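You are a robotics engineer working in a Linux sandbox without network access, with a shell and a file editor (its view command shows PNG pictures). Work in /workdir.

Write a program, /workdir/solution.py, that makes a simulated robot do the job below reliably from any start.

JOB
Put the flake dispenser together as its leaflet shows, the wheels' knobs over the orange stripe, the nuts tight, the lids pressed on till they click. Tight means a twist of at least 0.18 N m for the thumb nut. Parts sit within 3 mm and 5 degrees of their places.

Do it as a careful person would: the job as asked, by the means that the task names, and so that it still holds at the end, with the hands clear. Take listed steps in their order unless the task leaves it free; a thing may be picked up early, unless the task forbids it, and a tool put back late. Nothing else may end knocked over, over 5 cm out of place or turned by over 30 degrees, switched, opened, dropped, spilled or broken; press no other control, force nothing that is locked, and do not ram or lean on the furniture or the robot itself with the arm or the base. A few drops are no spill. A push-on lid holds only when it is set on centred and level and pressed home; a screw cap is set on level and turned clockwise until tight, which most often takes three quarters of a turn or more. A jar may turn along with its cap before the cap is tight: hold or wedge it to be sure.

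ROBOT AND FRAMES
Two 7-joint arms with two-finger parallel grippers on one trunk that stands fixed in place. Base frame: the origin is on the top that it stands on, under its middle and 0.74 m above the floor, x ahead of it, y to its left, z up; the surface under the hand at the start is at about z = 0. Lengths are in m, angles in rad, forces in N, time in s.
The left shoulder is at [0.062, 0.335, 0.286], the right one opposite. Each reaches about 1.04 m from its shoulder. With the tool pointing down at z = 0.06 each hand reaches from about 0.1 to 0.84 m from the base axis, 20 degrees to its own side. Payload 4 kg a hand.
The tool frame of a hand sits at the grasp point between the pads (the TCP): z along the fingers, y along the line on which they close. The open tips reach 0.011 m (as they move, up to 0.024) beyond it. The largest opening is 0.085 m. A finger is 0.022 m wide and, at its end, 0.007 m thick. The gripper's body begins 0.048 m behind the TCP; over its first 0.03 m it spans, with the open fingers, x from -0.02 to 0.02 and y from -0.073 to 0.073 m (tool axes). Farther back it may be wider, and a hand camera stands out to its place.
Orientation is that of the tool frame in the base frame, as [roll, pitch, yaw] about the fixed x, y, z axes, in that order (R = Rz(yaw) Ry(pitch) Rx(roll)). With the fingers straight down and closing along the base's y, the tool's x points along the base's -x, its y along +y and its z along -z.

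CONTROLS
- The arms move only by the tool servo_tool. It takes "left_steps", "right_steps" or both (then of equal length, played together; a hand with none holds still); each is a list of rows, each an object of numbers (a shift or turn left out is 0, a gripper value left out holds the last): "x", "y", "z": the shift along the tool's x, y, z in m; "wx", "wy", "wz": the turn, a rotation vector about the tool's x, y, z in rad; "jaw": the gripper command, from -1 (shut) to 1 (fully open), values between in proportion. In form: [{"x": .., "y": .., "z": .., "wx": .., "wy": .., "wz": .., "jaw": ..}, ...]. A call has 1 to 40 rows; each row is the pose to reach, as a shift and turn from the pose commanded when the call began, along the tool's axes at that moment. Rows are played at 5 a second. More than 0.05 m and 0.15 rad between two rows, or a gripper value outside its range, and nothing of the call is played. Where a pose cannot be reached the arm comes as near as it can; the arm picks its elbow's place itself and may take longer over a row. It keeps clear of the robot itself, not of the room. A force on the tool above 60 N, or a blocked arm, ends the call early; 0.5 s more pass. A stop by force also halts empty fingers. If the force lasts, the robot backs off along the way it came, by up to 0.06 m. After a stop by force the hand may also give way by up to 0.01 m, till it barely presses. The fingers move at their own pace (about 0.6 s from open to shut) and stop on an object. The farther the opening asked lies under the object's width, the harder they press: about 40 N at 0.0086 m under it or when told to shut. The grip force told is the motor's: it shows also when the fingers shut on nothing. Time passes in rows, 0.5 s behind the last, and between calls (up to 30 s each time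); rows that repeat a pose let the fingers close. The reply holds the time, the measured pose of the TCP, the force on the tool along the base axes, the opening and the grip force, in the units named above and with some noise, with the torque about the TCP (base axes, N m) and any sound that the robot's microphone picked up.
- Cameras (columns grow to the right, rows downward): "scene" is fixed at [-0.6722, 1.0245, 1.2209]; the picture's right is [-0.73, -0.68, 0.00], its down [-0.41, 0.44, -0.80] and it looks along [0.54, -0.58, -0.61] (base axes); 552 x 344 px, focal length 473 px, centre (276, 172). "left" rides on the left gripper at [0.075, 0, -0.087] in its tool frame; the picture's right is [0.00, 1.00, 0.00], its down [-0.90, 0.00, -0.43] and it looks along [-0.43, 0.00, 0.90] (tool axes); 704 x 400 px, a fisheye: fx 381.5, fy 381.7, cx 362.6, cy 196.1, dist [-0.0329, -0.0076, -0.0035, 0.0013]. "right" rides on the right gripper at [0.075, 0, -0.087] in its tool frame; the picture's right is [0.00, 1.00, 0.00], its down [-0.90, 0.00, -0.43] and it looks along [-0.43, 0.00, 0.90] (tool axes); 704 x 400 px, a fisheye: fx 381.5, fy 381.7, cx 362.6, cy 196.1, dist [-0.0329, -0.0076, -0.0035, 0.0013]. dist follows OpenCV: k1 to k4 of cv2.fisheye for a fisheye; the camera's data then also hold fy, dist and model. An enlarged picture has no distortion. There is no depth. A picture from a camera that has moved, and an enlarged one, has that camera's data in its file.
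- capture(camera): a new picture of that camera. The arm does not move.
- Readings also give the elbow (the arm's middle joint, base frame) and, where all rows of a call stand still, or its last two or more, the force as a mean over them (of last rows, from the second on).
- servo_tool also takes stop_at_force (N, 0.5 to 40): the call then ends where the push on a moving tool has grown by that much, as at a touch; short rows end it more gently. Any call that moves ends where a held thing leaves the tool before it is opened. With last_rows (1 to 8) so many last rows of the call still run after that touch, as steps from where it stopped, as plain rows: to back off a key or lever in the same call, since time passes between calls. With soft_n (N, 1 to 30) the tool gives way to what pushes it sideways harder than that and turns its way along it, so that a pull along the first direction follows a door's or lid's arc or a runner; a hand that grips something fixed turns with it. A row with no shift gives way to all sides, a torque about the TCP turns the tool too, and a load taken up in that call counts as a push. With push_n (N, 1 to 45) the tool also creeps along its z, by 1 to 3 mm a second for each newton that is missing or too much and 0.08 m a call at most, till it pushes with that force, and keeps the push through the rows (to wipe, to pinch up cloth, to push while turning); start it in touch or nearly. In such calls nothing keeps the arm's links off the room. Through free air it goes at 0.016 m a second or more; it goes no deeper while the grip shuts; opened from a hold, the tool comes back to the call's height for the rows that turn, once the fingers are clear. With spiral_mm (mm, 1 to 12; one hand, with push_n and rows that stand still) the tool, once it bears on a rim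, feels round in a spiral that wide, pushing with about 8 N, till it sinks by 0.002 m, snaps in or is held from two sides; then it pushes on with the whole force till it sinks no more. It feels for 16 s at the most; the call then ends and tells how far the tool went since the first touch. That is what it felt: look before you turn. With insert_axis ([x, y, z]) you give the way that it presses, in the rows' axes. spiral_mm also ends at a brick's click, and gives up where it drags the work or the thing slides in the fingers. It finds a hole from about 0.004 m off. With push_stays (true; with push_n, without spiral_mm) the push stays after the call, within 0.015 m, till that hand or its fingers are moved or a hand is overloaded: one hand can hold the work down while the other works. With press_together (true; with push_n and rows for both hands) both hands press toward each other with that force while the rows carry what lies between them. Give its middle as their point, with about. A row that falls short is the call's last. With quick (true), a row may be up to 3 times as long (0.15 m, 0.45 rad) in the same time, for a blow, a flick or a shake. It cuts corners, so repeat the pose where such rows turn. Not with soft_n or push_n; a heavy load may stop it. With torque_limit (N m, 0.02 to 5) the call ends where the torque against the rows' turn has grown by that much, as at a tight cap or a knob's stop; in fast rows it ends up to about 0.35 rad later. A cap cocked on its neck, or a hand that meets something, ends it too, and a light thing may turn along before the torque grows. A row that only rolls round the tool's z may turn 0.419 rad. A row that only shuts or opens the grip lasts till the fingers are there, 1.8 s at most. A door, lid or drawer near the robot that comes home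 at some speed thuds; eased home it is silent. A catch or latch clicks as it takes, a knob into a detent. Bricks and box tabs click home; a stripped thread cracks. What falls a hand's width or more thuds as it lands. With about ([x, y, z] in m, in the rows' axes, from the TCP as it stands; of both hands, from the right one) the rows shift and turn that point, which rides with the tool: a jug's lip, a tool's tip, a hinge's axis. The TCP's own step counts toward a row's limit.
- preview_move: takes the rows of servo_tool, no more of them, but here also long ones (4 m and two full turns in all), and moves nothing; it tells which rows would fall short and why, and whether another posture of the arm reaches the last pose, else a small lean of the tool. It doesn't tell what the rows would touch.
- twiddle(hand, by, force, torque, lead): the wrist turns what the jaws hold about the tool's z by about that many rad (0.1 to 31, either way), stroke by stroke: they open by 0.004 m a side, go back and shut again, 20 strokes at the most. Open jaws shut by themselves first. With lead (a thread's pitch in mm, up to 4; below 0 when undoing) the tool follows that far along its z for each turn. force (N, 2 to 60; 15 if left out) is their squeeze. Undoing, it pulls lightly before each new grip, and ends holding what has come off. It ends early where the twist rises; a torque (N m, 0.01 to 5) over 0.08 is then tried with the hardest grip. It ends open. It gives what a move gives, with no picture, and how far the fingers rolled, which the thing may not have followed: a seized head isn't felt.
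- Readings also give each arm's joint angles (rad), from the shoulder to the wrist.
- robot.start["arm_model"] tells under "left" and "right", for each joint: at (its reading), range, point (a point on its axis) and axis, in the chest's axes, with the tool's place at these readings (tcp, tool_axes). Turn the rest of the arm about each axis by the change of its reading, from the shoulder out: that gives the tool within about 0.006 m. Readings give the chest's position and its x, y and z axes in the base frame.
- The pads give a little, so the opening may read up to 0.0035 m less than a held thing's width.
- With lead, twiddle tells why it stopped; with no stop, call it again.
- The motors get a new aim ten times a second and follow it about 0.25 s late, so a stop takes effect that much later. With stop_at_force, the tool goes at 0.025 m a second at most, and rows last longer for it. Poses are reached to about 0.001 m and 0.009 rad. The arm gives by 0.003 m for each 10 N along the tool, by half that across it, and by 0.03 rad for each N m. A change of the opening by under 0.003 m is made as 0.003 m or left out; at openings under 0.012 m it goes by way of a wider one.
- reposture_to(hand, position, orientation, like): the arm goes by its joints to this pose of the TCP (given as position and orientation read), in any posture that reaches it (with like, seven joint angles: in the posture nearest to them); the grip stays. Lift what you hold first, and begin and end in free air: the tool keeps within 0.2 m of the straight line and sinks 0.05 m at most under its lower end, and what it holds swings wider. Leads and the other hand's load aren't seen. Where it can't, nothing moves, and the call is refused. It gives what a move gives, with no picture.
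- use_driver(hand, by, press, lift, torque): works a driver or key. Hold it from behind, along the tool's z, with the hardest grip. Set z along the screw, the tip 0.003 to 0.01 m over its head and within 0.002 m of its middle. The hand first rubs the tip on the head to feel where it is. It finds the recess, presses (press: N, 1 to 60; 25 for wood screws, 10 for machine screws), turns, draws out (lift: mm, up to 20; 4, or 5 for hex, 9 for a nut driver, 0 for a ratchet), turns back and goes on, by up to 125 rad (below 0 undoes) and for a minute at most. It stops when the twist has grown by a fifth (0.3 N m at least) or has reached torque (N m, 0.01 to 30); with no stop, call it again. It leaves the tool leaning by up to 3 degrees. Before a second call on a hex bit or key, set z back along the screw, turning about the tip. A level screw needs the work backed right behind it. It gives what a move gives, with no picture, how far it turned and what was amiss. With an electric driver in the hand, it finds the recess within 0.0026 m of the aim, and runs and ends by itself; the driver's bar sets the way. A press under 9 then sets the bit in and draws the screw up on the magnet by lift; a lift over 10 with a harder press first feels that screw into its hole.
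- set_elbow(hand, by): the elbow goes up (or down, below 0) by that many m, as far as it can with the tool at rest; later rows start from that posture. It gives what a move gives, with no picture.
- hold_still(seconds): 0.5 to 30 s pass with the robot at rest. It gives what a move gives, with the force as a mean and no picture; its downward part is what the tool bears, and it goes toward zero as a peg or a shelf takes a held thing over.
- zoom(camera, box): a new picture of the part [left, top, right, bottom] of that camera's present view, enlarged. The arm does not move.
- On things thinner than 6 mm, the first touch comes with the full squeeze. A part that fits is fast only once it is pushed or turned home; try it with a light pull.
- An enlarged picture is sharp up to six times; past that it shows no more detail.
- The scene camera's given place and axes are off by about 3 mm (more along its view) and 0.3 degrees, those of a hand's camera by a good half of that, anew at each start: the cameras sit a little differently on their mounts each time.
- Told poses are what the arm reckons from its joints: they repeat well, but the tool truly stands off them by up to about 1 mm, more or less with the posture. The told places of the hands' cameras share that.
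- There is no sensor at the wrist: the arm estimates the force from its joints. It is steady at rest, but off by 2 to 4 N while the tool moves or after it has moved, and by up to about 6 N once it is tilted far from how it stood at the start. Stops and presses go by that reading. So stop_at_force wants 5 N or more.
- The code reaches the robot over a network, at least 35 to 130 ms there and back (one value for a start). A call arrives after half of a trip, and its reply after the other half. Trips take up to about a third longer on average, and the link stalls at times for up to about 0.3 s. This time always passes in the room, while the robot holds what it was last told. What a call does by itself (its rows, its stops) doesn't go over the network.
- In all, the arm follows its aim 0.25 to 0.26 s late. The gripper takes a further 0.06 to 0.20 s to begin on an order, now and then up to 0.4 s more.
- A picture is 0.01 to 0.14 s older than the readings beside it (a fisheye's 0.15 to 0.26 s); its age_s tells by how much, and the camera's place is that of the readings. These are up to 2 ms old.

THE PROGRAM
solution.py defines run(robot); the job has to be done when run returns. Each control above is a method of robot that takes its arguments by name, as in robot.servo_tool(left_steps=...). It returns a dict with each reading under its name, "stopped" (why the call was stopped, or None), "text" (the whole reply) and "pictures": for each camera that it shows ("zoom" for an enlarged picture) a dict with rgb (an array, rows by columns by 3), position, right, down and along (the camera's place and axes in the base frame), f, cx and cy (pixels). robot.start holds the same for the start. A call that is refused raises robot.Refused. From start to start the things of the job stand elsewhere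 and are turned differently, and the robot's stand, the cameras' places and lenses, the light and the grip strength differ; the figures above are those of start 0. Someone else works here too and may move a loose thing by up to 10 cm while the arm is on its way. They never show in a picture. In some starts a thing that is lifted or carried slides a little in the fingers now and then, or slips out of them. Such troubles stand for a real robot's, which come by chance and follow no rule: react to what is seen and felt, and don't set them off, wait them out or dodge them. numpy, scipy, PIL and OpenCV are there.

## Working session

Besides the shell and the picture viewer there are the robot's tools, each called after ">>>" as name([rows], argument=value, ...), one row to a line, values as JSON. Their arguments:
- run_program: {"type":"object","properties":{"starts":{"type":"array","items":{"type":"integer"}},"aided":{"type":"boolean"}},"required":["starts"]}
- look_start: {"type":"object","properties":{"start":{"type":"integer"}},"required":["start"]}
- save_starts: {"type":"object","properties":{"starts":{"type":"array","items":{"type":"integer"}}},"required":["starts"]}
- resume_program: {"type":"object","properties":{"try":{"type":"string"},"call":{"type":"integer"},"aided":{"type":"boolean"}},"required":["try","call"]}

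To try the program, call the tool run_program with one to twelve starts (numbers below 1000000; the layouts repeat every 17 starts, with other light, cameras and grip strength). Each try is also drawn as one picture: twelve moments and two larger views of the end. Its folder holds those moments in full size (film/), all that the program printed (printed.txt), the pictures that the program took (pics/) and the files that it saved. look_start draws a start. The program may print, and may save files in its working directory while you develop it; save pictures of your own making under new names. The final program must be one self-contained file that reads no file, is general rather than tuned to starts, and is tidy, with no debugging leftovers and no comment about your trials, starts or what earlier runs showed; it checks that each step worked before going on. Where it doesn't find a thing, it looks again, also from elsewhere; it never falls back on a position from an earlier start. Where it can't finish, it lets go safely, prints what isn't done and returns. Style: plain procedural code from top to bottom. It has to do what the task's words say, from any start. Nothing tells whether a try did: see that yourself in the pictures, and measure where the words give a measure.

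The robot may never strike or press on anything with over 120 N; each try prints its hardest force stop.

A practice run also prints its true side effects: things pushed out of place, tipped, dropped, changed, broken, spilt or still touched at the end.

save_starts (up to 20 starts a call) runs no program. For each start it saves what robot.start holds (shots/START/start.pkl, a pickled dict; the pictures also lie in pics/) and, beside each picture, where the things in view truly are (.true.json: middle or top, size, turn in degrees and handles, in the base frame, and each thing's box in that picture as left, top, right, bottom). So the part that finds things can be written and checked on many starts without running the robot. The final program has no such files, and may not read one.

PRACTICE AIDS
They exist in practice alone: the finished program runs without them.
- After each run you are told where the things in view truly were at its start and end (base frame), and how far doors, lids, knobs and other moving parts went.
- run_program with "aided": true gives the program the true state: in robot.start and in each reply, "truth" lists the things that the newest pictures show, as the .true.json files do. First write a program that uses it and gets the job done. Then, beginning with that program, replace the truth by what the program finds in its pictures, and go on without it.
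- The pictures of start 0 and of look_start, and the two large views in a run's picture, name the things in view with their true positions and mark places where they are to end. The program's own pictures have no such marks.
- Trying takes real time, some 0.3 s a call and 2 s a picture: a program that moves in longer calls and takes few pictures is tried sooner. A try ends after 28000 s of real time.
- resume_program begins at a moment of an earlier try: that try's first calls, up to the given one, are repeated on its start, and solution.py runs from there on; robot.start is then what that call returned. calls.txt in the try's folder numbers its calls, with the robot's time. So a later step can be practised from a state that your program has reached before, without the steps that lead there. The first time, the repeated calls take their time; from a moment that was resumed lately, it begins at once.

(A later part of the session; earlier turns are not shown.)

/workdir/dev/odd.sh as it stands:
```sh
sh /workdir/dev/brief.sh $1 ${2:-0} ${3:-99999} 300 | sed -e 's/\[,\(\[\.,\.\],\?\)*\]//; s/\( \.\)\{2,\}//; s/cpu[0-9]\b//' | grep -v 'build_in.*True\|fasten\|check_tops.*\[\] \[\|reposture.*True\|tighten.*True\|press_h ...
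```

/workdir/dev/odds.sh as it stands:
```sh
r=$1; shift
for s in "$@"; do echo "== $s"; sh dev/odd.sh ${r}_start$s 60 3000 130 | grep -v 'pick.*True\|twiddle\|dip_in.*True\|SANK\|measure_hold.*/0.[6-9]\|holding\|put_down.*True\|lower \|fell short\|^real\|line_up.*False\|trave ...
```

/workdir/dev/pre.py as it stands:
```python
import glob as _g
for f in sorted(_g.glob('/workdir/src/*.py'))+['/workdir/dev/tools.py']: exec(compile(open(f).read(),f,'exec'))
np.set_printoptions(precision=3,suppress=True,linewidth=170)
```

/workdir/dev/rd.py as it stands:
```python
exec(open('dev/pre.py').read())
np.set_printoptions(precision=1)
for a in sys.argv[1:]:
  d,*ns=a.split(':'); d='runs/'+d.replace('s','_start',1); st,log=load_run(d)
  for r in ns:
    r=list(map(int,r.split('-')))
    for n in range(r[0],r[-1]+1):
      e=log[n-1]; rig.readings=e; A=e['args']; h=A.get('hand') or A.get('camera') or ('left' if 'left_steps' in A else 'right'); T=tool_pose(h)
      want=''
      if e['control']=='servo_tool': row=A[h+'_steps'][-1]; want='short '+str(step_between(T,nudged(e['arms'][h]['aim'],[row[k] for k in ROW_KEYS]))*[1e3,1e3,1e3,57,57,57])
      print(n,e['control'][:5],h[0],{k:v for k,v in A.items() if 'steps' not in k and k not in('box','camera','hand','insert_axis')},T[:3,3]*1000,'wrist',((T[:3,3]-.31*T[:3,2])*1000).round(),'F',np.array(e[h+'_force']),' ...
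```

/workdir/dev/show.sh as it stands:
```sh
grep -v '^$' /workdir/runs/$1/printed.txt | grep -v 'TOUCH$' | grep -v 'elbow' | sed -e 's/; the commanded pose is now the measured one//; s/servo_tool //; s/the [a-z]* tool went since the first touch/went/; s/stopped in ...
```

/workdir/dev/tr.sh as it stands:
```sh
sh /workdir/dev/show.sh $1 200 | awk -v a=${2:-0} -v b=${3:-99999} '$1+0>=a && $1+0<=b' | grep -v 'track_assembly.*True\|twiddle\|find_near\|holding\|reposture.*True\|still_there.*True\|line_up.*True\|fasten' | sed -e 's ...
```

>>> run_program(starts=[274,275,276,277,278,279,280,281])

```text
start 274: the simulator could not run this start; take another

start 275: the program ran to its end; ended at 1855 s after 657 calls; force stops 0; side effects: none; picture: runs/029_start275/film.png
truly, at the start (base frame, m): dispenser base middle [0.291, 0.006, 0.055], turned 60.0 degrees; crumb catcher middle [0.387, 0.254, 0.016], turned 107.0 degrees; bridge plate middle [0.486, 0.288, 0.024], turned -93.0 degrees; pillar middle [0.359, 0.378, 0.041], turned -170.0 degrees; chute middle [0.356, -0.245, 0.043], turned -93.0 degrees; paddle wheel middle [0.268, -0.26, 0.024], turned -93.0 degrees; hopper middle [0.446, -0.251, 0.056], turned -93.0 degrees; pillar middle [0.306, 0.203, 0.041], turned -93.0 degrees; chute middle [0.345, -0.425, 0.043], turned -93.0 degrees; paddle wheel middle [0.267, -0.34, 0.024], turned -156.0 degrees; hopper middle [0.435, -0.43, 0.056], turned -93.0 degrees; thumb nut middle [0.313, 0.331, 0.014], turned -93.0 degrees; hopper lid middle [0.351, -0.335, 0.023], turned -93.0 degrees; thumb nut middle [0.431, 0.399, 0.014], turned -62.0 degrees; hopper lid middle [0.44, -0.34, 0.023], turned -93.0 degrees; dispenser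 leaflet middle [0.634, -0.043, 0.131], turned -94.0 degrees
truly, at the end (base frame, m): dispenser base middle [0.286, 0.004, 0.055], turned 61.0 degrees; crumb catcher middle [0.286, 0.004, 0.02], turned 61.0 degrees; bridge plate middle [0.286, 0.005, 0.09], turned -119.0 degrees; pillar middle [0.338, 0.1, 0.051], turned 135.0 degrees; chute middle [0.308, 0.045, 0.111], turned -119.0 degrees; paddle wheel middle [0.313, 0.042, 0.116], turned 61.0 degrees; hopper middle [0.309, 0.044, 0.184], turned -29.0 degrees; pillar middle [0.234, -0.09, 0.051], turned -125.0 degrees; chute middle [0.265, -0.034, 0.111], turned -119.0 degrees; paddle wheel middle [0.272, -0.038, 0.116], turned 61.0 degrees; hopper middle [0.265, -0.034, 0.184], turned -29.0 degrees; thumb nut middle [0.233, -0.09, 0.102], turned -126.0 degrees; hopper lid middle [0.265, -0.034, 0.238], turned -29.0 degrees; thumb nut middle [0.338, 0.099, 0.102], turned -127.0 degrees; hopper lid middle [0.309, 0.044, 0.238], turned -29.0 degrees; hopper board middle [0.351, -0.335, 0.012], turned -93.0 degrees

start 276: the program ran to its end; ended at 1947 s after 689 calls; force stops 0; side effects: none; picture: runs/029_start276/film.png
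truly, at the start (base frame, m): dispenser base middle [0.341, 0.015, 0.048], turned -35.0 degrees; crumb catcher middle [0.347, 0.301, 0.009], turned -84.0 degrees; bridge plate middle [0.437, 0.311, 0.017], turned -84.0 degrees; pillar middle [0.321, 0.41, 0.034], turned 31.0 degrees; chute middle [0.326, -0.306, 0.034], turned 125.0 degrees; paddle wheel middle [0.348, -0.179, 0.016], turned 171.0 degrees; hopper middle [0.497, -0.197, 0.049], turned -83.0 degrees; pillar middle [0.273, 0.197, 0.034], turned -84.0 degrees; chute middle [0.447, -0.499, 0.017], turned -172.0 degrees; paddle wheel middle [0.34, -0.377, 0.016], turned -83.0 degrees; hopper middle [0.518, -0.376, 0.049], turned -83.0 degrees; thumb nut middle [0.259, 0.324, 0.007], turned -84.0 degrees; hopper lid middle [0.418, -0.297, 0.016], turned -83.0 degrees; thumb nut middle [0.291, 0.276, 0.007], turned 166.0 degrees; hopper lid middle [0.507, -0.287, 0.016], turned -83.0 degrees; dispenser leaflet middle [0.63, 0.106, 0.123], turned -83.0 degrees
truly, at the end (base frame, m): dispenser base middle [0.342, 0.015, 0.048], turned -35.0 degrees; crumb catcher middle [0.342, 0.014, 0.013], turned 145.0 degrees; bridge plate middle [0.342, 0.015, 0.082], turned -35.0 degrees; pillar middle [0.253, 0.076, 0.043], turned -38.0 degrees; chute middle [0.305, 0.041, 0.103], turned -35.0 degrees; paddle wheel middle [0.301, 0.036, 0.108], turned -35.0 degrees; hopper middle [0.381, -0.011, 0.176], turned -35.0 degrees; pillar middle [0.431, -0.047, 0.043], turned -117.0 degrees; chute middle [0.38, -0.011, 0.103], turned 145.0 degrees; paddle wheel middle [0.375, -0.017, 0.108], turned -35.0 degrees; hopper middle [0.305, 0.041, 0.176], turned -35.0 degrees; thumb nut middle [0.253, 0.076, 0.094], turned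 -101.0 degrees; hopper lid middle [0.305, 0.041, 0.231], turned -35.0 degrees; thumb nut middle [0.43, -0.047, 0.094], turned 121.0 degrees; hopper lid middle [0.381, -0.011, 0.231], turned -35.0 degrees; pillar board middle [0.352, 0.301, 0.002], turned -84.0 degrees

start 277: the program ran to its end; ended at 2088 s after 736 calls; force stops 0; side effects: none; picture: runs/029_start277/film.png
truly, at the start (base frame, m): dispenser base middle [0.373, 0.0, 0.055], turned -75.0 degrees; crumb catcher middle [0.298, 0.286, 0.016], turned 95.0 degrees; bridge plate middle [0.404, 0.3, 0.024], turned -87.0 degrees; pillar middle [0.244, 0.408, 0.041], turned 108.0 degrees; chute middle [0.353, -0.18, 0.024], turned -13.0 degrees; paddle wheel middle [0.262, -0.34, 0.024], turned -32.0 degrees; hopper middle [0.44, -0.282, 0.056], turned -95.0 degrees; pillar middle [0.245, 0.174, 0.041], turned -22.0 degrees; chute middle [0.335, -0.454, 0.043], turned -95.0 degrees; paddle wheel middle [0.25, -0.426, 0.024], turned -95.0 degrees; hopper middle [0.425, -0.461, 0.056], turned -95.0 degrees; thumb nut middle [0.297, 0.422, 0.014], turned 21.0 degrees; hopper lid middle [0.343, -0.364, 0.023], turned -95.0 degrees; thumb nut middle [0.233, 0.226, 0.014], turned -104.0 degrees; hopper lid middle [0.433, -0.372, 0.023], turned -95.0 degrees; dispenser leaflet middle [0.592, -0.019, 0.131], turned -89.0 degrees
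truly, at the end (base frame, m): dispenser base middle [0.37, 0.002, 0.055], turned -76.0 degrees; crumb catcher middle [0.37, 0.002, 0.02], turned 104.0 degrees; bridge plate middle [0.37, 0.001, 0.09], turned -76.0 degrees; pillar middle [0.396, -0.103, 0.051], turned 171.0 degrees; chute middle [0.381, -0.043, 0.111], turned 104.0 degrees; paddle wheel middle [0.374, -0.044, 0.116], turned -76.0 degrees; hopper middle [0.36, 0.045, 0.184], turned -76.0 degrees; pillar middle [0.343, 0.106, 0.051], turned -22.0 degrees; chute middle [0.36, 0.044, 0.111], turned -76.0 degrees; paddle wheel middle [0.353, 0.042, 0.116], turned -76.0 degrees; hopper middle [0.382, -0.043, 0.184], turned -76.0 degrees; thumb nut middle [0.396, -0.103, 0.102], turned 86.0 degrees; hopper lid middle [0.382, -0.043, 0.238], turned -76.0 degrees; thumb nut middle [0.343, 0.106, 0.102], turned -157.0 degrees; hopper lid middle [0.36, 0.045, 0.238], turned -76.0 degrees; hopper board middle [0.343, -0.364, 0.012], turned -95.0 degrees

start 278: the program ran to its end; ended at 1861 s after 671 calls; force stops 0; side effects: none; picture: runs/029_start278/film.png
truly, at the start (base frame, m): dispenser base middle [0.334, 0.055, 0.054], turned 26.0 degrees; crumb catcher middle [0.352, 0.315, 0.015], turned -89.0 degrees; bridge plate middle [0.442, 0.316, 0.023], turned -89.0 degrees; pillar middle [0.424, 0.486, 0.032], turned -65.0 degrees; chute middle [0.293, -0.095, 0.023], turned 16.0 degrees; paddle wheel middle [0.3, -0.224, 0.023], turned -87.0 degrees; hopper middle [0.501, -0.083, 0.027], turned -1.0 degrees; pillar middle [0.296, 0.217, 0.04], turned -51.0 degrees; chute middle [0.353, -0.499, 0.023], turned -100.0 degrees; paddle wheel middle [0.307, -0.364, 0.023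], turned -87.0 degrees; hopper middle [0.485, -0.375, 0.055], turned -87.0 degrees; thumb nut middle [0.276, 0.387, 0.013], turned -73.0 degrees; hopper lid middle [0.391, -0.29, 0.022], turned -87.0 degrees; thumb nut middle [0.364, 0.208, 0.013], turned -65.0 degrees; hopper lid middle [0.48, -0.285, 0.022], turned -87.0 degrees; dispenser leaflet middle [0.643, 0.029, 0.13], turned -88.0 degrees
truly, at the end (base frame, m): dispenser base middle [0.331, 0.057, 0.054], turned 25.0 degrees; crumb catcher middle [0.332, 0.057, 0.019], turned 25.0 degrees; bridge plate middle [0.332, 0.057, 0.089], turned 26.0 degrees; pillar middle [0.429, 0.103, 0.05], turned -125.0 degrees; chute middle [0.373, 0.076, 0.11], turned 26.0 degrees; paddle wheel middle [0.376, 0.07, 0.115], turned 26.0 degrees; hopper middle [0.292, 0.037, 0.183], turned 25.0 degrees; pillar middle [0.234, 0.011, 0.05], turned -72.0 degrees; chute middle [0.292, 0.038, 0.11], turned -155.0 degrees; paddle wheel middle [0.294, 0.032, 0.115], turned 25.0 degrees; hopper middle [0.373, 0.076, 0.183], turned -64.0 degrees; thumb nut middle [0.234, 0.011, 0.101], turned -12.0 degrees; hopper lid middle [0.292, 0.037, 0.237], turned -65.0 degrees; thumb nut middle [0.429, 0.103, 0.101], turned -102.0 degrees; hopper lid middle [0.373, 0.076, 0.237], turned -64.0 degrees; pillar board middle [0.357, 0.315, 0.008], turned -89.0 degrees

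start 279: the program ran to its end; ended at 1756 s after 630 calls; force stops 0; side effects: none; picture: runs/029_start279/film.png
truly, at the start (base frame, m): dispenser base middle [0.336, -0.024, 0.05], turned 23.0 degrees; crumb catcher middle [0.273, 0.316, 0.011], turned -77.0 degrees; bridge plate middle [0.361, 0.337, 0.019], turned -77.0 degrees; pillar middle [0.237, 0.428, 0.036], turned -116.0 degrees; chute middle [0.382, -0.245, 0.038], turned -84.0 degrees; paddle wheel middle [0.297, -0.274, 0.019], turned -84.0 degrees; hopper middle [0.471, -0.236, 0.051], turned -84.0 degrees; pillar middle [0.252, 0.195, 0.036], turned 12.0 degrees; chute middle [0.401, -0.424, 0.038], turned -84.0 degrees; paddle wheel middle [0.312, -0.414, 0.019], turned -84.0 degrees; hopper middle [0.49, -0.414, 0.051], turned -84.0 degrees; thumb nut middle [0.205, 0.282, 0.009], turned 29.0 degrees; hopper lid middle [0.391, -0.335, 0.018], turned -84.0 degrees; thumb nut middle [0.31, 0.207, 0.009], turned -137.0 degrees; hopper lid middle [0.481, -0.325, 0.018], turned -84.0 degrees; dispenser leaflet middle [0.6, 0.031, 0.126], turned -84.0 degrees
truly, at the end (base frame, m): dispenser base middle [0.336, -0.023, 0.05], turned 23.0 degrees; crumb catcher middle [0.336, -0.023, 0.015], turned -157.0 degrees; bridge plate middle [0.336, -0.023, 0.085], turned 23.0 degrees; pillar middle [0.237, -0.065, 0.046], turned -73.0 degrees; chute middle [0.294, -0.041, 0.106], turned 23.0 degrees; paddle wheel middle [0.297, -0.046, 0.111], turned 23.0 degrees; hopper middle [0.378, -0.006, 0.179], turned -67.0 degrees; pillar middle [0.436, 0.019, 0.046], turned -28.0 degrees; chute middle [0.378, -0.005, 0.106], turned 23.0 degrees; paddle wheel middle [0.381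, -0.013, 0.111], turned 23.0 degrees; hopper middle [0.294, -0.041, 0.179], turned -67.0 degrees; thumb nut middle [0.236, -0.065, 0.097], turned -48.0 degrees; hopper lid middle [0.294, -0.041, 0.233], turned -67.0 degrees; thumb nut middle [0.435, 0.019, 0.097], turned 176.0 degrees; hopper lid middle [0.378, -0.006, 0.233], turned -67.0 degrees; pillar board middle [0.278, 0.317, 0.004], turned -77.0 degrees

start 280: the program ran to its end; ended at 2403 s after 846 calls; force stops 0; side effects: none; picture: runs/029_start280/film.png
truly, at the start (base frame, m): dispenser base middle [0.281, -0.021, 0.053], turned 178.0 degrees; crumb catcher middle [0.319, 0.278, 0.014], turned -77.0 degrees; bridge plate middle [0.428, 0.263, 0.022], turned -87.0 degrees; pillar middle [0.363, 0.42, 0.031], turned -18.0 degrees; chute middle [0.302, -0.263, 0.041], turned -93.0 degrees; paddle wheel middle [0.214, -0.278, 0.022], turned -93.0 degrees; hopper middle [0.392, -0.269, 0.054], turned -93.0 degrees; pillar middle [0.259, 0.158, 0.039], turned -87.0 degrees; chute middle [0.291, -0.443, 0.041], turned -93.0 degrees; paddle wheel middle [0.206, -0.418, 0.022], turned -93.0 degrees; hopper middle [0.199, -0.499, 0.048], turned -144.0 degrees; thumb nut middle [0.334, 0.139, 0.012], turned -69.0 degrees; hopper lid middle [0.297, -0.353, 0.021], turned -93.0 degrees; thumb nut middle [0.255, 0.22, 0.012], turned -87.0 degrees; hopper lid middle [0.386, -0.359, 0.021], turned -93.0 degrees; dispenser leaflet middle [0.586, -0.098, 0.129], turned -94.0 degrees
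truly, at the end (base frame, m): dispenser base middle [0.283, -0.02, 0.053], turned 178.0 degrees; crumb catcher middle [0.283, -0.02, 0.018], turned 178.0 degrees; bridge plate middle [0.283, -0.02, 0.088], turned -2.0 degrees; pillar middle [0.391, -0.024, 0.049], turned -130.0 degrees; chute middle [0.328, -0.022, 0.109], turned -2.0 degrees; paddle wheel middle [0.238, -0.01, 0.114], turned 178.0 degrees; hopper middle [0.238, -0.018, 0.182], turned -2.0 degrees; pillar middle [0.175, -0.015, 0.049], turned -118.0 degrees; chute middle [0.238, -0.018, 0.109], turned -2.0 degrees; paddle wheel middle [0.328, -0.016, 0.114], turned -1.0 degrees; hopper middle [0.328, -0.022, 0.182], turned -2.0 degrees; thumb nut middle [0.175, -0.016, 0.1], turned -128.0 degrees; hopper lid middle [0.328, -0.022, 0.236], turned -92.0 degrees; thumb nut middle [0.391, -0.024, 0.1], turned -136.0 degrees; hopper lid middle [0.238, -0.018, 0.236], turned -2.0 degrees; hopper board middle [0.297, -0.353, 0.01], turned -93.0 degrees

start 281: the program ran to its end; ended at 1868 s after 662 calls; force stops 0; side effects: none; picture: runs/029_start281/film.png
truly, at the start (base frame, m): dispenser base middle [0.296, 0.043, 0.052], turned -134.0 degrees; crumb catcher middle [0.333, 0.328, 0.013], turned -82.0 degrees; bridge plate middle [0.422, 0.341, 0.021], turned -82.0 degrees; pillar middle [0.26, 0.439, 0.038], turned -79.0 degrees; chute middle [0.31, -0.285, 0.038], turned 29.0 degrees; paddle wheel middle [0.294, -0.214, 0.021], turned -83.0 degrees; hopper middle [0.467, -0.174, 0.053], turned -83.0 degrees; pillar middle [0.271, 0.357, 0.038], turned 17.0 degrees; chute middle [0.399, -0.363, 0.04], turned -83.0 degrees; paddle wheel middle [0.31, -0.353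, 0.021], turned -83.0 degrees; hopper middle [0.576, -0.446, 0.025], turned -53.0 degrees; thumb nut middle [0.308, 0.498, 0.003], turned -70.0 degrees; hopper lid middle [0.316, -0.429, 0.014], turned 94.0 degrees; thumb nut middle [0.274, 0.302, 0.011], turned -40.0 degrees; hopper lid middle [0.478, -0.263, 0.02], turned -83.0 degrees; dispenser leaflet middle [0.62, 0.076, 0.128], turned -85.0 degrees
truly, at the end (base frame, m): dispenser base middle [0.294, 0.045, 0.052], turned -135.0 degrees; crumb catcher middle [0.295, 0.046, 0.017], turned -135.0 degrees; bridge plate middle [0.295, 0.046, 0.087], turned -135.0 degrees; pillar middle [0.217, -0.03, 0.048], turned -19.0 degrees; chute middle [0.263, 0.014, 0.108], turned 44.0 degrees; paddle wheel middle [0.322, 0.082, 0.113], turned -135.0 degrees; hopper middle [0.328, 0.077, 0.181], turned -45.0 degrees; pillar middle [0.371, 0.121, 0.048], turned 96.0 degrees; chute middle [0.327, 0.077, 0.108], turned 45.0 degrees; paddle wheel middle [0.258, 0.019, 0.113], turned -136.0 degrees; hopper middle [0.264, 0.013, 0.181], turned 44.0 degrees; thumb nut middle [0.371, 0.121, 0.099], turned -148.0 degrees; hopper lid middle [0.264, 0.013, 0.235], turned -136.0 degrees; thumb nut middle [0.217, -0.031, 0.099], turned -62.0 degrees; hopper lid middle [0.328, 0.077, 0.235], turned -45.0 degrees; pillar board middle [0.338, 0.328, 0.006], turned -82.0 degrees
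```

```bash
cd /workdir; sh dev/odds.sh 029 275 276 277 278 279 280 281 | cut -c1-170 | head -100
```

```text
== 275
 281 802 sink right nut-108 -> True [-1.6 -4.3 -0.6 0.8 -0.7 -0.9] 
 437 1352 # the held thing left the tool
 449 1384 search [wheel@[270 -336 25]] cpu15
 449 1384 find_near [252 -309 128] cpu16
 449 1384 pick wheel@[267 -341 26] plan(left c9 t0/0 w31/51) -> False w 40.0 cpu16
 637 1813 sink right lid-45 -> True [-0.5 -0. -2.1 0. 0.1 -0.1] 
== 276
 372 1210 route right 
 375 1224 route right 
 375 1224 put_down right . -> False 
 382 1246 set_aside right 
 580 1715 # the held thing left the tool
 587 1726 search [lid@[506 -287 20]] cpu18
 587 1726 find_near [507 -286 128] cpu19
 593 1756 look_at_seat right lid-45 sc 0.44/0.44 
== 277
 197 460 sink left plate+0 -> True [-5.5 1.2 -1.3 0.6 -0.4 -0.8] 
 225 534 give_up nut@[234 225 14] 
 237 574 search [nut@[290 214 14]] cpu14
 237 574 find_near [234 225 14] cpu14
 237 574 pick nut@[234 225 14] plan(right c6 t0/0 w28/48) -> False w 48.4 cpu15
 472 1485 give_up wheel@[263 -340 24] 
 480 1502 search [wheel@[271 -362 25]] cpu12
 480 1502 find_near [263 -340 24] cpu13
 480 1502 inspect wheel@[263 -340 24] right -> False [0. 0. 0. -0. 0. 0.] tilt 90 cpu15
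 511 1596 sink left wheel-45 -> True [0.7 -0.7 2. 0. -0.7 -0. ] 
== 278
 226 520 # went: [-0.0018, -0.0012, -0.0008]
 227 520 sink left nut+108 -> True [-2.2 -1.5 -0.4 -0.4 -0.2 0.1] 
== 279
 235 543 sink right nut+108 -> False [0.2 -0.4 2.8 0.1 0.2 0.1] 
== 280
 121 311 # heard: thud | the held thing left the tool
 129 324 search [pillar@[218 111 6]] cpu10
 129 324 find_near [295 45 194] cpu11
 138 350 look_at_seat left pillar+108 sc 0.14/0.25 
 244 592 sink left plate+0 -> False [-1.2 0.2 8. -0.5 0.1 0.4] 
 341 958 sink right nut-108 -> True [-0.8 -1.2 -2.9 -0.1 0.5 -0. ] 
 525 1580 # heard: thud | the held thing left the tool
 536 1610 search [] cpu13
 536 1610 find_near [343 -342 160] cpu15
 590 1744 search [] cpu19
 599 1791 search [] 
 599 1791 find_near [40 -160] 
 607 1826 search [] 
 607 1826 find_near [80 -550] 
 614 1847 search [wheel@[629 -585 14]] 
 614 1847 find_near [600 -550] 
 614 1847 find_anywhere wheel cpu49
 673 1998 review hopper@[393 -269 55] -> [lid@[297 -356 23]] 
 679 2015 search [lid@[297 -363 27]] cpu21
 679 2015 find_near [297 -356 23] cpu22
 737 2167 sink right hopper-45 -> True [0.2 0.2 2. -0.1 0.1 -0.1] 
== 281
```

>>> run_program(starts=[282,283,284,285,286,287,288,291])

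```text
start 282: the program ran to its end; ended at 1741 s after 623 calls; force stops 0; side effects: none; picture: runs/030_start282/film.png
truly, at the start (base frame, m): dispenser base middle [0.332, -0.028, 0.055], turned -20.0 degrees; crumb catcher middle [0.328, 0.28, 0.016], turned -84.0 degrees; bridge plate middle [0.417, 0.289, 0.024], turned -84.0 degrees; pillar middle [0.307, 0.386, 0.041], turned -17.0 degrees; chute middle [0.307, -0.298, 0.043], turned -94.0 degrees; paddle wheel middle [0.219, -0.311, 0.024], turned -94.0 degrees; hopper middle [0.397, -0.304, 0.056], turned -94.0 degrees; pillar middle [0.499, 0.157, 0.033], turned -87.0 degrees; chute middle [0.294, -0.477, 0.043], turned -94.0 degrees; paddle wheel middle [0.216, -0.394, 0.024], turned 41.0 degrees; hopper middle [0.383, -0.484, 0.056], turned -94.0 degrees; thumb nut middle [0.375, 0.159, 0.014], turned 94.0 degrees; hopper lid middle [0.3, -0.388, 0.023], turned -94.0 degrees; thumb nut middle [0.322, 0.143, 0.011], turned -141.0 degrees; hopper lid middle [0.39, -0.394, 0.023], turned -94.0 degrees; dispenser leaflet middle [0.589, -0.144, 0.131], turned -100.0 degrees
truly, at the end (base frame, m): dispenser base middle [0.333, -0.027, 0.055], turned -21.0 degrees; crumb catcher middle [0.334, -0.027, 0.02], turned 159.0 degrees; bridge plate middle [0.333, -0.028, 0.09], turned -21.0 degrees; pillar middle [0.434, -0.065, 0.051], turned -74.0 degrees; chute middle [0.376, -0.044, 0.111], turned -21.0 degrees; paddle wheel middle [0.372, -0.052, 0.116], turned -21.0 degrees; hopper middle [0.291, -0.012, 0.184], turned -21.0 degrees; pillar middle [0.232, 0.011, 0.051], turned -119.0 degrees; chute middle [0.291, -0.012, 0.111], turned -21.0 degrees; paddle wheel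 middle [0.289, -0.017, 0.116], turned -21.0 degrees; hopper middle [0.376, -0.044, 0.184], turned -21.0 degrees; thumb nut middle [0.232, 0.011, 0.102], turned 44.0 degrees; hopper lid middle [0.376, -0.044, 0.238], turned -21.0 degrees; thumb nut middle [0.434, -0.066, 0.102], turned 53.0 degrees; hopper lid middle [0.291, -0.012, 0.238], turned -21.0 degrees; hopper board middle [0.3, -0.388, 0.012], turned -94.0 degrees

start 283: the program ran to its end; ended at 1944 s after 693 calls; force stops 0; side effects: none; picture: runs/030_start283/film.png
truly, at the start (base frame, m): dispenser base middle [0.236, 0.13, 0.048], turned -2.0 degrees; crumb catcher middle [0.289, 0.379, 0.009], turned -87.0 degrees; bridge plate middle [0.379, 0.384, 0.017], turned -87.0 degrees; pillar middle [0.204, 0.516, 0.026], turned -123.0 degrees; chute middle [0.323, -0.162, 0.036], turned -87.0 degrees; paddle wheel middle [0.237, -0.187, 0.016], turned -87.0 degrees; hopper middle [0.413, -0.157, 0.049], turned -87.0 degrees; pillar middle [0.266, 0.259, 0.034], turned 154.0 degrees; chute middle [0.333, -0.342, 0.036], turned -87.0 degrees; paddle wheel middle [0.261, -0.397, 0.014], turned -11.0 degrees; hopper middle [0.427, -0.46, 0.02], turned 94.0 degrees; thumb nut middle [0.276, 0.492, 0.007], turned 123.0 degrees; hopper lid middle [0.328, -0.252, 0.016], turned -87.0 degrees; thumb nut middle [0.324, 0.24, 0.0], turned -72.0 degrees; hopper lid middle [0.418, -0.247, 0.016], turned -87.0 degrees; dispenser leaflet middle [0.564, 0.164, 0.123], turned -86.0 degrees
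truly, at the end (base frame, m): dispenser base middle [0.236, 0.133, 0.048], turned -3.0 degrees; crumb catcher middle [0.237, 0.133, 0.013], turned 177.0 degrees; bridge plate middle [0.237, 0.133, 0.083], turned 177.0 degrees; pillar middle [0.344, 0.126, 0.044], turned -58.0 degrees; chute middle [0.281, 0.13, 0.104], turned -4.0 degrees; paddle wheel middle [0.191, 0.129, 0.109], turned -3.0 degrees; hopper middle [0.192, 0.135, 0.177], turned -3.0 degrees; pillar middle [0.129, 0.139, 0.044], turned 155.0 degrees; chute middle [0.192, 0.135, 0.104], turned -3.0 degrees; paddle wheel middle [0.28, 0.122, 0.109], turned -4.0 degrees; hopper middle [0.281, 0.129, 0.177], turned -94.0 degrees; thumb nut middle [0.128, 0.139, 0.095], turned 116.0 degrees; hopper lid middle [0.281, 0.129, 0.231], turned -4.0 degrees; thumb nut middle [0.344, 0.127, 0.095], turned 166.0 degrees; hopper lid middle [0.192, 0.135, 0.231], turned -3.0 degrees; pillar board middle [0.294, 0.379, 0.002], turned -87.0 degrees

start 284: the program ran to its end; ended at 2023 s after 720 calls; force stops 0; side effects: none; picture: runs/030_start284/film.png
truly, at the start (base frame, m): dispenser base middle [0.213, 0.049, 0.048], turned -6.0 degrees; crumb catcher middle [0.288, 0.381, 0.009], turned -88.0 degrees; bridge plate middle [0.378, 0.384, 0.017], turned -88.0 degrees; pillar middle [0.187, 0.231, 0.026], turned 3.0 degrees; chute middle [0.187, -0.082, 0.017], turned -163.0 degrees; paddle wheel middle [0.199, -0.213, 0.016], turned -83.0 degrees; hopper middle [0.372, -0.171, 0.049], turned -83.0 degrees; pillar middle [0.21, 0.386, 0.034], turned 172.0 degrees; chute middle [0.306, -0.361, 0.036], turned -83.0 degrees; paddle wheel middle [0.222, -0.401, 0.016],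 turned 100.0 degrees; hopper middle [0.395, -0.349, 0.049], turned -83.0 degrees; thumb nut middle [0.265, 0.505, 0.007], turned -107.0 degrees; hopper lid middle [0.295, -0.271, 0.016], turned -83.0 degrees; thumb nut middle [0.235, 0.322, 0.007], turned 7.0 degrees; hopper lid middle [0.384, -0.26, 0.016], turned -83.0 degrees; dispenser leaflet middle [0.548, 0.065, 0.123], turned -88.0 degrees
truly, at the end (base frame, m): dispenser base middle [0.213, 0.048, 0.048], turned -6.0 degrees; crumb catcher middle [0.214, 0.047, 0.013], turned 174.0 degrees; bridge plate middle [0.213, 0.048, 0.082], turned 174.0 degrees; pillar middle [0.106, 0.06, 0.043], turned 118.0 degrees; chute middle [0.259, 0.043, 0.103], turned -6.0 degrees; paddle wheel middle [0.258, 0.035, 0.108], turned -6.0 degrees; hopper middle [0.259, 0.042, 0.176], turned -6.0 degrees; pillar middle [0.321, 0.037, 0.043], turned 168.0 degrees; chute middle [0.169, 0.054, 0.103], turned -7.0 degrees; paddle wheel middle [0.168, 0.047, 0.108], turned -7.0 degrees; hopper middle [0.169, 0.054, 0.176], turned -7.0 degrees; thumb nut middle [0.32, 0.036, 0.094], turned -63.0 degrees; hopper lid middle [0.259, 0.042, 0.231], turned -96.0 degrees; thumb nut middle [0.106, 0.06, 0.094], turned 48.0 degrees; hopper lid middle [0.169, 0.054, 0.231], turned -7.0 degrees; pillar board middle [0.293, 0.381, 0.002], turned -88.0 degrees

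start 285: the program ran to its end; ended at 2000 s after 700 calls; force stops 0; side effects: none; picture: runs/030_start285/film.png
truly, at the start (base frame, m): dispenser base middle [0.38, -0.004, 0.056], turned -91.0 degrees; crumb catcher middle [0.302, 0.325, 0.017], turned -84.0 degrees; bridge plate middle [0.392, 0.335, 0.025], turned -84.0 degrees; pillar middle [0.207, 0.41, 0.042], turned -84.0 degrees; chute middle [0.251, -0.169, 0.025], turned 23.0 degrees; paddle wheel middle [0.284, -0.293, 0.025], turned -79.0 degrees; hopper middle [0.453, -0.238, 0.057], turned -79.0 degrees; pillar middle [0.251, 0.193, 0.042], turned -40.0 degrees; chute middle [0.4, -0.432, 0.044], turned -79.0 degrees; paddle wheel middle [0.324, -0.374, 0.025], turned -173.0 degrees; hopper middle [0.489, -0.415, 0.057], turned -79.0 degrees; thumb nut middle [0.31, 0.164, 0.007], turned -168.0 degrees; hopper lid middle [0.383, -0.344, 0.024], turned -79.0 degrees; thumb nut middle [0.245, 0.316, 0.015], turned -75.0 degrees; hopper lid middle [0.471, -0.327, 0.024], turned -79.0 degrees; dispenser leaflet middle [0.6, 0.017, 0.132], turned -85.0 degrees
truly, at the end (base frame, m): dispenser base middle [0.38, -0.004, 0.056], turned -92.0 degrees; crumb catcher middle [0.381, -0.003, 0.021], turned -92.0 degrees; bridge plate middle [0.38, -0.004, 0.091], turned -91.0 degrees; pillar middle [0.377, -0.111, 0.052], turned -56.0 degrees; chute middle [0.38, -0.049, 0.112], turned 89.0 degrees; paddle wheel middle [0.375, 0.041, 0.117], turned -91.0 degrees; hopper middle [0.382, 0.042, 0.185], turned -2.0 degrees; pillar middle [0.383, 0.104, 0.052], turned -53.0 degrees; chute middle [0.382, 0.041, 0.112], turned -91.0 degrees; paddle wheel middle [0.373,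 -0.048, 0.117], turned -91.0 degrees; hopper middle [0.38, -0.049, 0.185], turned -91.0 degrees; thumb nut middle [0.383, 0.104, 0.103], turned 154.0 degrees; hopper lid middle [0.38, -0.049, 0.24], turned -91.0 degrees; thumb nut middle [0.377, -0.112, 0.103], turned -143.0 degrees; hopper lid middle [0.382, 0.042, 0.24], turned -2.0 degrees; pillar board middle [0.307, 0.325, 0.01], turned -84.0 degrees

start 286: the program ran to its end; ended at 1858 s after 661 calls; force stops 0; side effects: none; picture: runs/030_start286/film.png
truly, at the start (base frame, m): dispenser base middle [0.278, -0.034, 0.054], turned -119.0 degrees; crumb catcher middle [0.302, 0.298, 0.015], turned -83.0 degrees; bridge plate middle [0.392, 0.309, 0.023], turned -83.0 degrees; pillar middle [0.207, 0.382, 0.04], turned -83.0 degrees; chute middle [0.371, -0.24, 0.042], turned -83.0 degrees; paddle wheel middle [0.287, -0.27, 0.022], turned -83.0 degrees; hopper middle [0.46, -0.229, 0.055], turned -83.0 degrees; pillar middle [0.448, 0.305, 0.032], turned -132.0 degrees; chute middle [0.392, -0.418, 0.042], turned -83.0 degrees; paddle wheel middle [0.321, -0.345, 0.022], turned -172.0 degrees; hopper middle [0.485, -0.529, 0.026], turned 97.0 degrees; thumb nut middle [0.232, 0.431, 0.006], turned 172.0 degrees; hopper lid middle [0.381, -0.329, 0.022], turned -83.0 degrees; thumb nut middle [0.253, 0.187, 0.013], turned 16.0 degrees; hopper lid middle [0.471, -0.318, 0.022], turned -83.0 degrees; dispenser leaflet middle [0.608, 0.006, 0.129], turned -84.0 degrees
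truly, at the end (base frame, m): dispenser base middle [0.279, -0.034, 0.054], turned -120.0 degrees; crumb catcher middle [0.278, -0.035, 0.019], turned -119.0 degrees; bridge plate middle [0.278, -0.033, 0.089], turned -120.0 degrees; pillar middle [0.225, -0.128, 0.05], turned -82.0 degrees; chute middle [0.256, -0.072, 0.11], turned -120.0 degrees; paddle wheel middle [0.294, 0.01, 0.115], turned -119.0 degrees; hopper middle [0.301, 0.006, 0.183], turned -29.0 degrees; pillar middle [0.332, 0.06, 0.05], turned -168.0 degrees; chute middle [0.301, 0.006, 0.11], turned 61.0 degrees; paddle wheel middle [0.25, -0.069, 0.115], turned -120.0 degrees; hopper middle [0.257, -0.072, 0.183], turned 150.0 degrees; thumb nut middle [0.225, -0.128, 0.101], turned -155.0 degrees; hopper lid middle [0.257, -0.072, 0.238], turned -30.0 degrees; thumb nut middle [0.332, 0.06, 0.101], turned 32.0 degrees; hopper lid middle [0.301, 0.006, 0.237], turned -29.0 degrees; pillar board middle [0.307, 0.299, 0.008], turned -83.0 degrees

start 287: the program ran to its end; ended at 2127 s after 756 calls; force stops 0; side effects: none; picture: runs/030_start287/film.png
truly, at the start (base frame, m): dispenser base middle [0.362, 0.001, 0.051], turned 6.0 degrees; crumb catcher middle [0.38, 0.292, 0.012], turned -92.0 degrees; bridge plate middle [0.47, 0.289, 0.02], turned -92.0 degrees; pillar middle [0.256, 0.468, 0.004], turned -171.0 degrees; chute middle [0.302, -0.212, 0.037], turned 89.0 degrees; paddle wheel middle [0.28, -0.267, 0.019], turned -92.0 degrees; hopper middle [0.457, -0.253, 0.052], turned -92.0 degrees; pillar middle [0.306, 0.151, 0.029], turned 126.0 degrees; chute middle [0.361, -0.43, 0.039], turned -92.0 degrees; paddle wheel middle [0.275, -0.407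, 0.019], turned -92.0 degrees; hopper middle [0.544, -0.521, 0.023], turned -134.0 degrees; thumb nut middle [0.302, 0.347, 0.01], turned -161.0 degrees; hopper lid middle [0.295, -0.334, 0.016], turned -93.0 degrees; thumb nut middle [0.318, 0.215, 0.01], turned 156.0 degrees; hopper lid middle [0.454, -0.343, 0.019], turned -92.0 degrees; dispenser leaflet middle [0.647, -0.028, 0.126], turned -93.0 degrees
truly, at the end (base frame, m): dispenser base middle [0.362, 0.002, 0.051], turned 6.0 degrees; crumb catcher middle [0.363, 0.001, 0.016], turned 6.0 degrees; bridge plate middle [0.362, 0.002, 0.086], turned 6.0 degrees; pillar middle [0.255, -0.009, 0.047], turned -151.0 degrees; chute middle [0.317, -0.003, 0.107], turned 5.0 degrees; paddle wheel middle [0.407, -0.001, 0.112], turned 7.0 degrees; hopper middle [0.406, 0.006, 0.18], turned -83.0 degrees; pillar middle [0.47, 0.013, 0.047], turned 134.0 degrees; chute middle [0.407, 0.006, 0.107], turned 6.0 degrees; paddle wheel middle [0.318, -0.009, 0.112], turned 5.0 degrees; hopper middle [0.317, -0.003, 0.18], turned 95.0 degrees; thumb nut middle [0.255, -0.009, 0.098], turned -179.0 degrees; hopper lid middle [0.317, -0.003, 0.234], turned -85.0 degrees; thumb nut middle [0.47, 0.013, 0.098], turned 107.0 degrees; hopper lid middle [0.406, 0.006, 0.234], turned -83.0 degrees; hopper board middle [0.364, -0.34, 0.008], turned -92.0 degrees

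start 288: the program ran to its end; ended at 1837 s after 650 calls; force stops 0; side effects: none; picture: runs/030_start288/film.png
truly, at the start (base frame, m): dispenser base middle [0.338, 0.096, 0.055], turned 172.0 degrees; crumb catcher middle [0.397, 0.314, 0.016], turned -97.0 degrees; bridge plate middle [0.486, 0.303, 0.024], turned -97.0 degrees; pillar middle [0.306, 0.203, 0.041], turned 141.0 degrees; chute middle [0.357, -0.229, 0.043], turned -96.0 degrees; paddle wheel middle [0.269, -0.24, 0.024], turned -96.0 degrees; hopper middle [0.447, -0.238, 0.056], turned -96.0 degrees; pillar middle [0.302, 0.248, 0.041], turned 86.0 degrees; chute middle [0.309, -0.532, 0.024], turned -15.0 degrees; paddle wheel middle [0.254, -0.379, 0.024], turned -96.0 degrees; hopper middle [0.428, -0.417, 0.056], turned -96.0 degrees; thumb nut middle [0.33, 0.34, 0.014], turned -147.0 degrees; hopper lid middle [0.348, -0.319, 0.023], turned -96.0 degrees; thumb nut middle [0.402, 0.437, 0.014], turned -124.0 degrees; hopper lid middle [0.438, -0.328, 0.023], turned -96.0 degrees; hopper board middle [0.348, -0.319, 0.012], turned -96.0 degrees
truly, at the end (base frame, m): dispenser base middle [0.338, 0.099, 0.055], turned 171.0 degrees; crumb catcher middle [0.338, 0.099, 0.02], turned 171.0 degrees; bridge plate middle [0.338, 0.099, 0.09], turned 170.0 degrees; pillar middle [0.232, 0.117, 0.051], turned 117.0 degrees; chute middle [0.294, 0.106, 0.111], turned -10.0 degrees; paddle wheel middle [0.296, 0.113, 0.116], turned 170.0 degrees; hopper middle [0.383, 0.092, 0.184], turned -10.0 degrees; pillar middle [0.444, 0.081, 0.051], turned 72.0 degrees; chute middle [0.383, 0.091, 0.111], turned 170.0 degrees; paddle wheel middle [0.384, 0.098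, 0.116], turned 170.0 degrees; hopper middle [0.294, 0.106, 0.184], turned -9.0 degrees; thumb nut middle [0.445, 0.081, 0.102], turned 167.0 degrees; hopper lid middle [0.383, 0.092, 0.238], turned -9.0 degrees; thumb nut middle [0.232, 0.117, 0.102], turned 140.0 degrees; hopper lid middle [0.294, 0.106, 0.238], turned -9.0 degrees; hopper board middle [0.348, -0.319, 0.012], turned -96.0 degrees

start 291: the program ran to its end; ended at 1731 s after 623 calls; force stops 0; side effects: none; picture: runs/030_start291/film.png
truly, at the start (base frame, m): dispenser base middle [0.335, 0.007, 0.051], turned -13.0 degrees; crumb catcher middle [0.339, 0.219, 0.012], turned 103.0 degrees; bridge plate middle [0.437, 0.334, 0.02], turned -80.0 degrees; pillar middle [0.339, 0.425, 0.037], turned -7.0 degrees; chute middle [0.277, -0.167, 0.037], turned 64.0 degrees; paddle wheel middle [0.283, -0.277, 0.019], turned -10.0 degrees; hopper middle [0.455, -0.213, 0.052], turned -96.0 degrees; pillar middle [0.282, 0.21, 0.037], turned -80.0 degrees; chute middle [0.348, -0.383, 0.039], turned -96.0 degrees; paddle wheel middle [0.263, -0.355, 0.019], turned -96.0 degrees; hopper middle [0.438, -0.392, 0.052], turned -96.0 degrees; thumb nut middle [0.286, 0.331, 0.01], turned 103.0 degrees; hopper lid middle [0.357, -0.294, 0.019], turned -96.0 degrees; thumb nut middle [0.29, 0.429, 0.01], turned -60.0 degrees; hopper lid middle [0.446, -0.303, 0.019], turned -96.0 degrees; hopper board middle [0.357, -0.294, 0.008], turned -96.0 degrees
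truly, at the end (base frame, m): dispenser base middle [0.335, 0.009, 0.051], turned -12.0 degrees; crumb catcher middle [0.336, 0.009, 0.016], turned 168.0 degrees; bridge plate middle [0.335, 0.01, 0.085], turned -12.0 degrees; pillar middle [0.23, 0.032, 0.046], turned -95.0 degrees; chute middle [0.291, 0.02, 0.106], turned -12.0 degrees; paddle wheel middle [0.29, 0.013, 0.111], turned -12.0 degrees; hopper middle [0.379, 0.0, 0.179], turned -12.0 degrees; pillar middle [0.441, -0.013, 0.046], turned -87.0 degrees; chute middle [0.379, 0.001, 0.106], turned -12.0 degrees; paddle wheel middle [0.378, -0.006, 0.111], turned -11.0 degrees; hopper middle [0.292, 0.02, 0.179], turned -12.0 degrees; thumb nut middle [0.23, 0.032, 0.097], turned 120.0 degrees; hopper lid middle [0.379, 0.0, 0.234], turned -12.0 degrees; thumb nut middle [0.441, -0.014, 0.097], turned -16.0 degrees; hopper lid middle [0.292, 0.02, 0.234], turned -12.0 degrees; pillar board middle [0.354, 0.319, 0.005], turned -80.0 degrees
```

```bash
cd /workdir; sh dev/odds.sh 030 282 283 284 285 286 287 288 291 | cut -c1-170 | head -100; df -h /workdir | tail -1
```

```text
== 282
 445 1362 sink right wheel+45 -> True [-0.9 -1.2 1.4 3.7 -1.1 -2.2] 
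== 283
 494 1500 look_at_seat right wheel+45 -> wheel@[280 123 111] [-0.6 -0.1 1.4 2. -0.1 -0.1] sc 0.74/0.74 
== 284
== 285
 78 220 # the held thing left the tool
 93 261 search [catcher@[304 324 17]] cpu26
 93 261 find_near [306 301 121] cpu27
 93 261 pick catcher@[303 325 18] plan(right c11 t0/0 w55/75) -> False w 64.1 cpu27
 492 1537 # the held thing left the tool
 493 1538 # left hand OOR: row 2 (row 2: joint 4 at its end (1 is at the shoulder); short by 0.021 m and 0.0 rad)
 503 1565 search [wheel@[320 -365 25]] cpu11
 503 1565 find_near [320 -335 128] cpu12
 503 1565 pick wheel@[324 -375 27] plan(left c10 t0/0 w31/39) -> False w 40.1 cpu13
== 286
 212 515 sink left plate+0 -> True [-2.2 -0.8 1.6 -0.1 -0.7 -0.1] 
== 287
 153 382 # left hand OOR: row 2 (row 2: joint 4, 7 at its end (1 is at the shoulder); short by 0.024 m and 0.0 rad)
 154 382 # left hand OOR: row 1 (row 1: joint 4, 7 at its end (1 is at the shoulder); short by 0.03 m and 0.0 rad)
 154 382 put_down left . -> False 
 154 382 route left 
 154 382 route left 
 155 389 # left hand OOR: row 1 (row 1: joint 4, 7 at its end (1 is at the shoulder); short by 0.028 m and 0.0 rad)
 156 389 # reposture_to REFUSED
 156 389 reposture left -> False 
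 167 421 set_aside left 
 496 1543 sink left wheel-45 -> False [0.5 -4.5 -4.4 -2.2 -0.5 -0.5] 
 506 1557 sink left wheel-45 -> False [0.3 -1.6 1.4 4.8 0.5 0.1] 
 518 1579 set_aside left 
 524 1592 look_at_seat left wheel-45 sc 0.32/0.32 
== 288
 363 1164 route right 
 363 1164 route right 
 375 1207 review chute@[300 -119 35] -> [wheel@[270 -240 24]] 
 384 1233 search [wheel@[272 -257 30]] cpu16
 384 1233 find_near [270 -240 24] cpu17
== 291
 193 448 sink left plate+0 -> True [-0.1 2.3 0. -0.2 0.6 0.6] 
/dev/vda        252G   15G   67G  18% /
```

```bash
cd /workdir && python3 dev/rd.py 030s287:146-160 | cut -c1-230; sh dev/tr.sh 030_start287 480 545 | cut -c1-170 | grep -v set_elbow
```

```text
146 servo l {'stop_at_force': 10} [251.6 492.6  22.8] wrist [241. 572. 322.] F [ 1.3 -0.2  0.4] w41.5 short [ 1.2  0.8 -0.4 -0.3  0.1  0.1] [-0.6  0.7  0.5  2.4 -0.9  0.6  0.1]
147 servo l {} [251.4 492.5  22.5] wrist [241. 573. 322.] F [1.5 0.2 0.8] w20.4 short [ 0.9  0.8 -0.6 -0.2  0.2  0.1] [-0.6  0.7  0.5  2.4 -0.9  0.6  0.1]
148 servo l {'stop_at_force': 30} [252.5 493.2  47.8] wrist [241. 573. 347.] F [ 2.1 -0.8 -0.9] w20.4 short [ 0.4 -0.4 -0.2 -0.1  0.1  0.1] [-0.5  0.6  0.6  2.3 -0.8  0.7  0. ]
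149 servo l {} [252.3 493.1 108.8] wrist [241. 573. 408.] F [ 0.8  1.5 -0.6] w20.4 short [ 0.9 -0.   0.8 -0.1  0.1  0.1] [-0.4  0.4  0.7  2.3 -0.6  0.8 -0.2]
150 set_e l {'by': 0.15} [251.9 493.  108.3] wrist [241. 573. 408.] F [ 0.3  1.3 -0.7] w20.4  [-0.5  0.4  0.6  2.3 -0.5  0.8 -0.3]
151 servo l {} [279.8 221.3 108.7] wrist [301. 492. 259.] F [ 1.9 -0.2 -0.7] w20.4 short [-0.7  0.4 -0.4 -0.2  0.  -0.2] [-0.2  0.9  0.5  2.4 -1.   1.4 -1.7]
152 servo l {} [213.8 208.2 109. ] wrist [215. 508. 188.] F [ 3.2 -1.7 -0.4] w20.4 short [-0.9 -0.4 -0.5 -0.1 -0.1 -0. ] [-0.4  1.3  0.6  2.5 -0.9  1.5 -2.4]
153 servo l {} [215.9 209.2 159.5] wrist [217. 509. 239.] F [ 1.4 -2.  -0.9] w20.4 short [-65.7  15.5   7.8   0.3  -0.1   0.3] [-1.   1.  -0.2  2.5 -0.7  0.9 -3.1]
154 servo l {} [216.  209.1 162.6] wrist [217. 509. 242.] F [ 2.6 -1.1 -1.5] w20.4 short [-68.7  15.6   8.5   0.3  -0.1   0.3] [-1.   0.9 -0.2  2.5 -0.7  1.  -3.1]
155 servo l {} [215.8 210.1 165.5] wrist [217. 510. 245.] F [ 2.8 -0.7 -2.3] w20.4 short [126.6 -49.3   6.7  -0.   -0.1   0.1] [-1.   0.9 -0.2  2.5 -0.7  1.  -3.1]
156 repos l {'position': [0.21, 0.54, 0.2858], 'orientation': [3.141592653589793, 0.0, -2.220446049250313e-16], 'like': [-0.9505468408120752, -0.08703078441694989, 0.0, 2.0142191484928826, 0.0, 1.2144042895138605, 0.95054684081207
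157 servo l {} [231.4 341.1 225. ] wrist [273. 508. 483.] F [ 0.6 -1.6 -3. ] w20.4 short [ 0.2 -0.2  0.3 -0.1  0.   0.4] [-1.   0.1 -0.3  2.2 -0.3  1.3 -2.1]
158 servo l {} [374.7 489.  283.4] wrist [286. 464. 580.] F [ 0.4 -1.4 -1. ] w20.4 short [ 0.8  0.6 -1.2  0.   0.   0.2] [-0.9 -0.1 -0.4  2.  -0.1  0.9 -0.7]
159 servo l {} [454.3 520.7 316.1] wrist [266. 432. 545.] F [ 0.2 -0.6  1.1] w20.4 short [ 1.3  0.2 -0.8  0.4  0.2 -0.1] [-0.8 -0.1 -0.3  2.2 -0.2  0.3  0.2]
160 repos l {'position': [0.21, 0.54, 0.2858], 'orientation': [3.141592653589793, 0.0, -2.220446049250313e-16], 'like': [-0.9505468408120752, -0.08703078441694989, 0.0, 2.0142191484928826, 0.0, 1.2144042895138605, 0.95054684081207
 486 1524 pick wheel@[276 -407 20] plan(left c10 t15/0 w31/51) -> True w 32.4 
 491 1534 measure_hold left [1.4 0. 0. 0. 1.4 1.3] sc 0.62/0.68 
 493 1537 measure_hold left [0.2 0. -0.3 0. 0.7 1.4] sc 0.68/0.76 
 495 1543 lower left [-0.1 -1. -0.3 0.2 -0.2 -0.2] 
 496 1543 measure_hold left [,[.,.],[.,.],[.,.],[.,.],[.,.],[.,.],[.,.],[.,.]] [-2.7 -0.1 2.4 0. -2.4 0.3] sc 0.55/0.63 
 496 1543 sink left wheel-45 -> False [0.5 -4.5 -4.4 -2.2 -0.5 -0.5] 
 501 1549 measure_hold left [1.1 -0.3 -2.2 0.1 7. -0.1] sc 0.49/0.78 
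 503 1552 measure_hold left [-0.4 0. -0.2 -0. 0.1 -0. ] sc 0.79/0.81 
 505 1557 lower left [-0.1 -0.9 -0.6 0. -0.2 0.3] 
 506 1557 measure_hold left [,[.,.],[.,.],[.,.],[.,.],[.,.],[.,.],[.,.],[.,.]] [-1.8 0.1 1.8 0. 4.9 0.2] sc 0.67/0.81 
 506 1557 sink left wheel-45 -> False [0.3 -1.6 1.4 4.8 0.5 0.1] 
 511 1563 measure_hold left [0.5 0.1 -1.6 -0.1 0.5 -0.4] sc 0.73/0.80 
 511 1563 line_up left wheel-45 -> False [-0.3 -0.5 0.1 -0.2 0. -0. ] 
 514 1572 measure_hold left [-0.4 -0.1 0.1 0. -0.5 -0. ] sc 0.80/0.80 
 516 1576 lower left [-0.5 -0.4 0.5 -0.2 -0.1 0.1] 
 518 1579 put_down left -> True 
 518 1579 set_aside left 
 524 1592 look_at_seat left wheel-45 sc 0.32/0.32 
 531 1608 inspect wheel@[279 -140 12] left -> True [1. 0.9 0.6 0.2 0.1 -0.7] tilt 90 
 539 1630 pick wheel@[280 -139 13] plan(left c7 t0/0 w31/51) -> True w 31.9 
 545 1643 measure_hold left [0.3 0.1 0. -0. -0.2 1. ] sc 0.83/0.84 
```

```bash
cd /workdir && sh dev/tr.sh 030_start288 345 400 | cut -c1-170 | grep -v set_elbow
```

```text
 346 1122 inspect chute@[309 -533 25] right -> True [-0.1 0.5 -0.1 0. -0. 0. ] tilt 90 
 355 1147 pick chute@[309 -532 25] plan(right c20 t15/75 w52/72) -> True w 52.1 
 359 1158 measure_hold right [-0.2 0.3 0.2 0.1 -0.2 -0.4] sc 0.81/0.81 
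 361 1161 lower right [0. 0.5 2.2 -0.5 0.3 0.3] 
 363 1164 put_down right -> True 
 363 1164 route right 
 363 1164 route right 
 375 1207 review chute@[300 -119 35] -> [wheel@[270 -240 24]] 
 384 1233 search [wheel@[272 -257 30]] cpu16
 384 1233 inspect chute@[300 -119 35] right -> True [-0.8 2.6 -2.2 0.5 -0.3 0.4] tilt 0 cpu22
 392 1265 pick chute@[299 -117 33] plan(right c4 t0/0 w52/72) -> True w 52.1 
 396 1270 measure_hold right [0.3 0.1 -0.1 -0.1 -0.1 0.1] sc 0.83/0.83 
 398 1273 measure_hold right [-0.3 -0. -0.3 0. 0.1 0. ] sc 0.74/0.75 
 400 1277 lower right [-0.1 -0.1 0.2 -0.1 -0.1 -0. ] 
```

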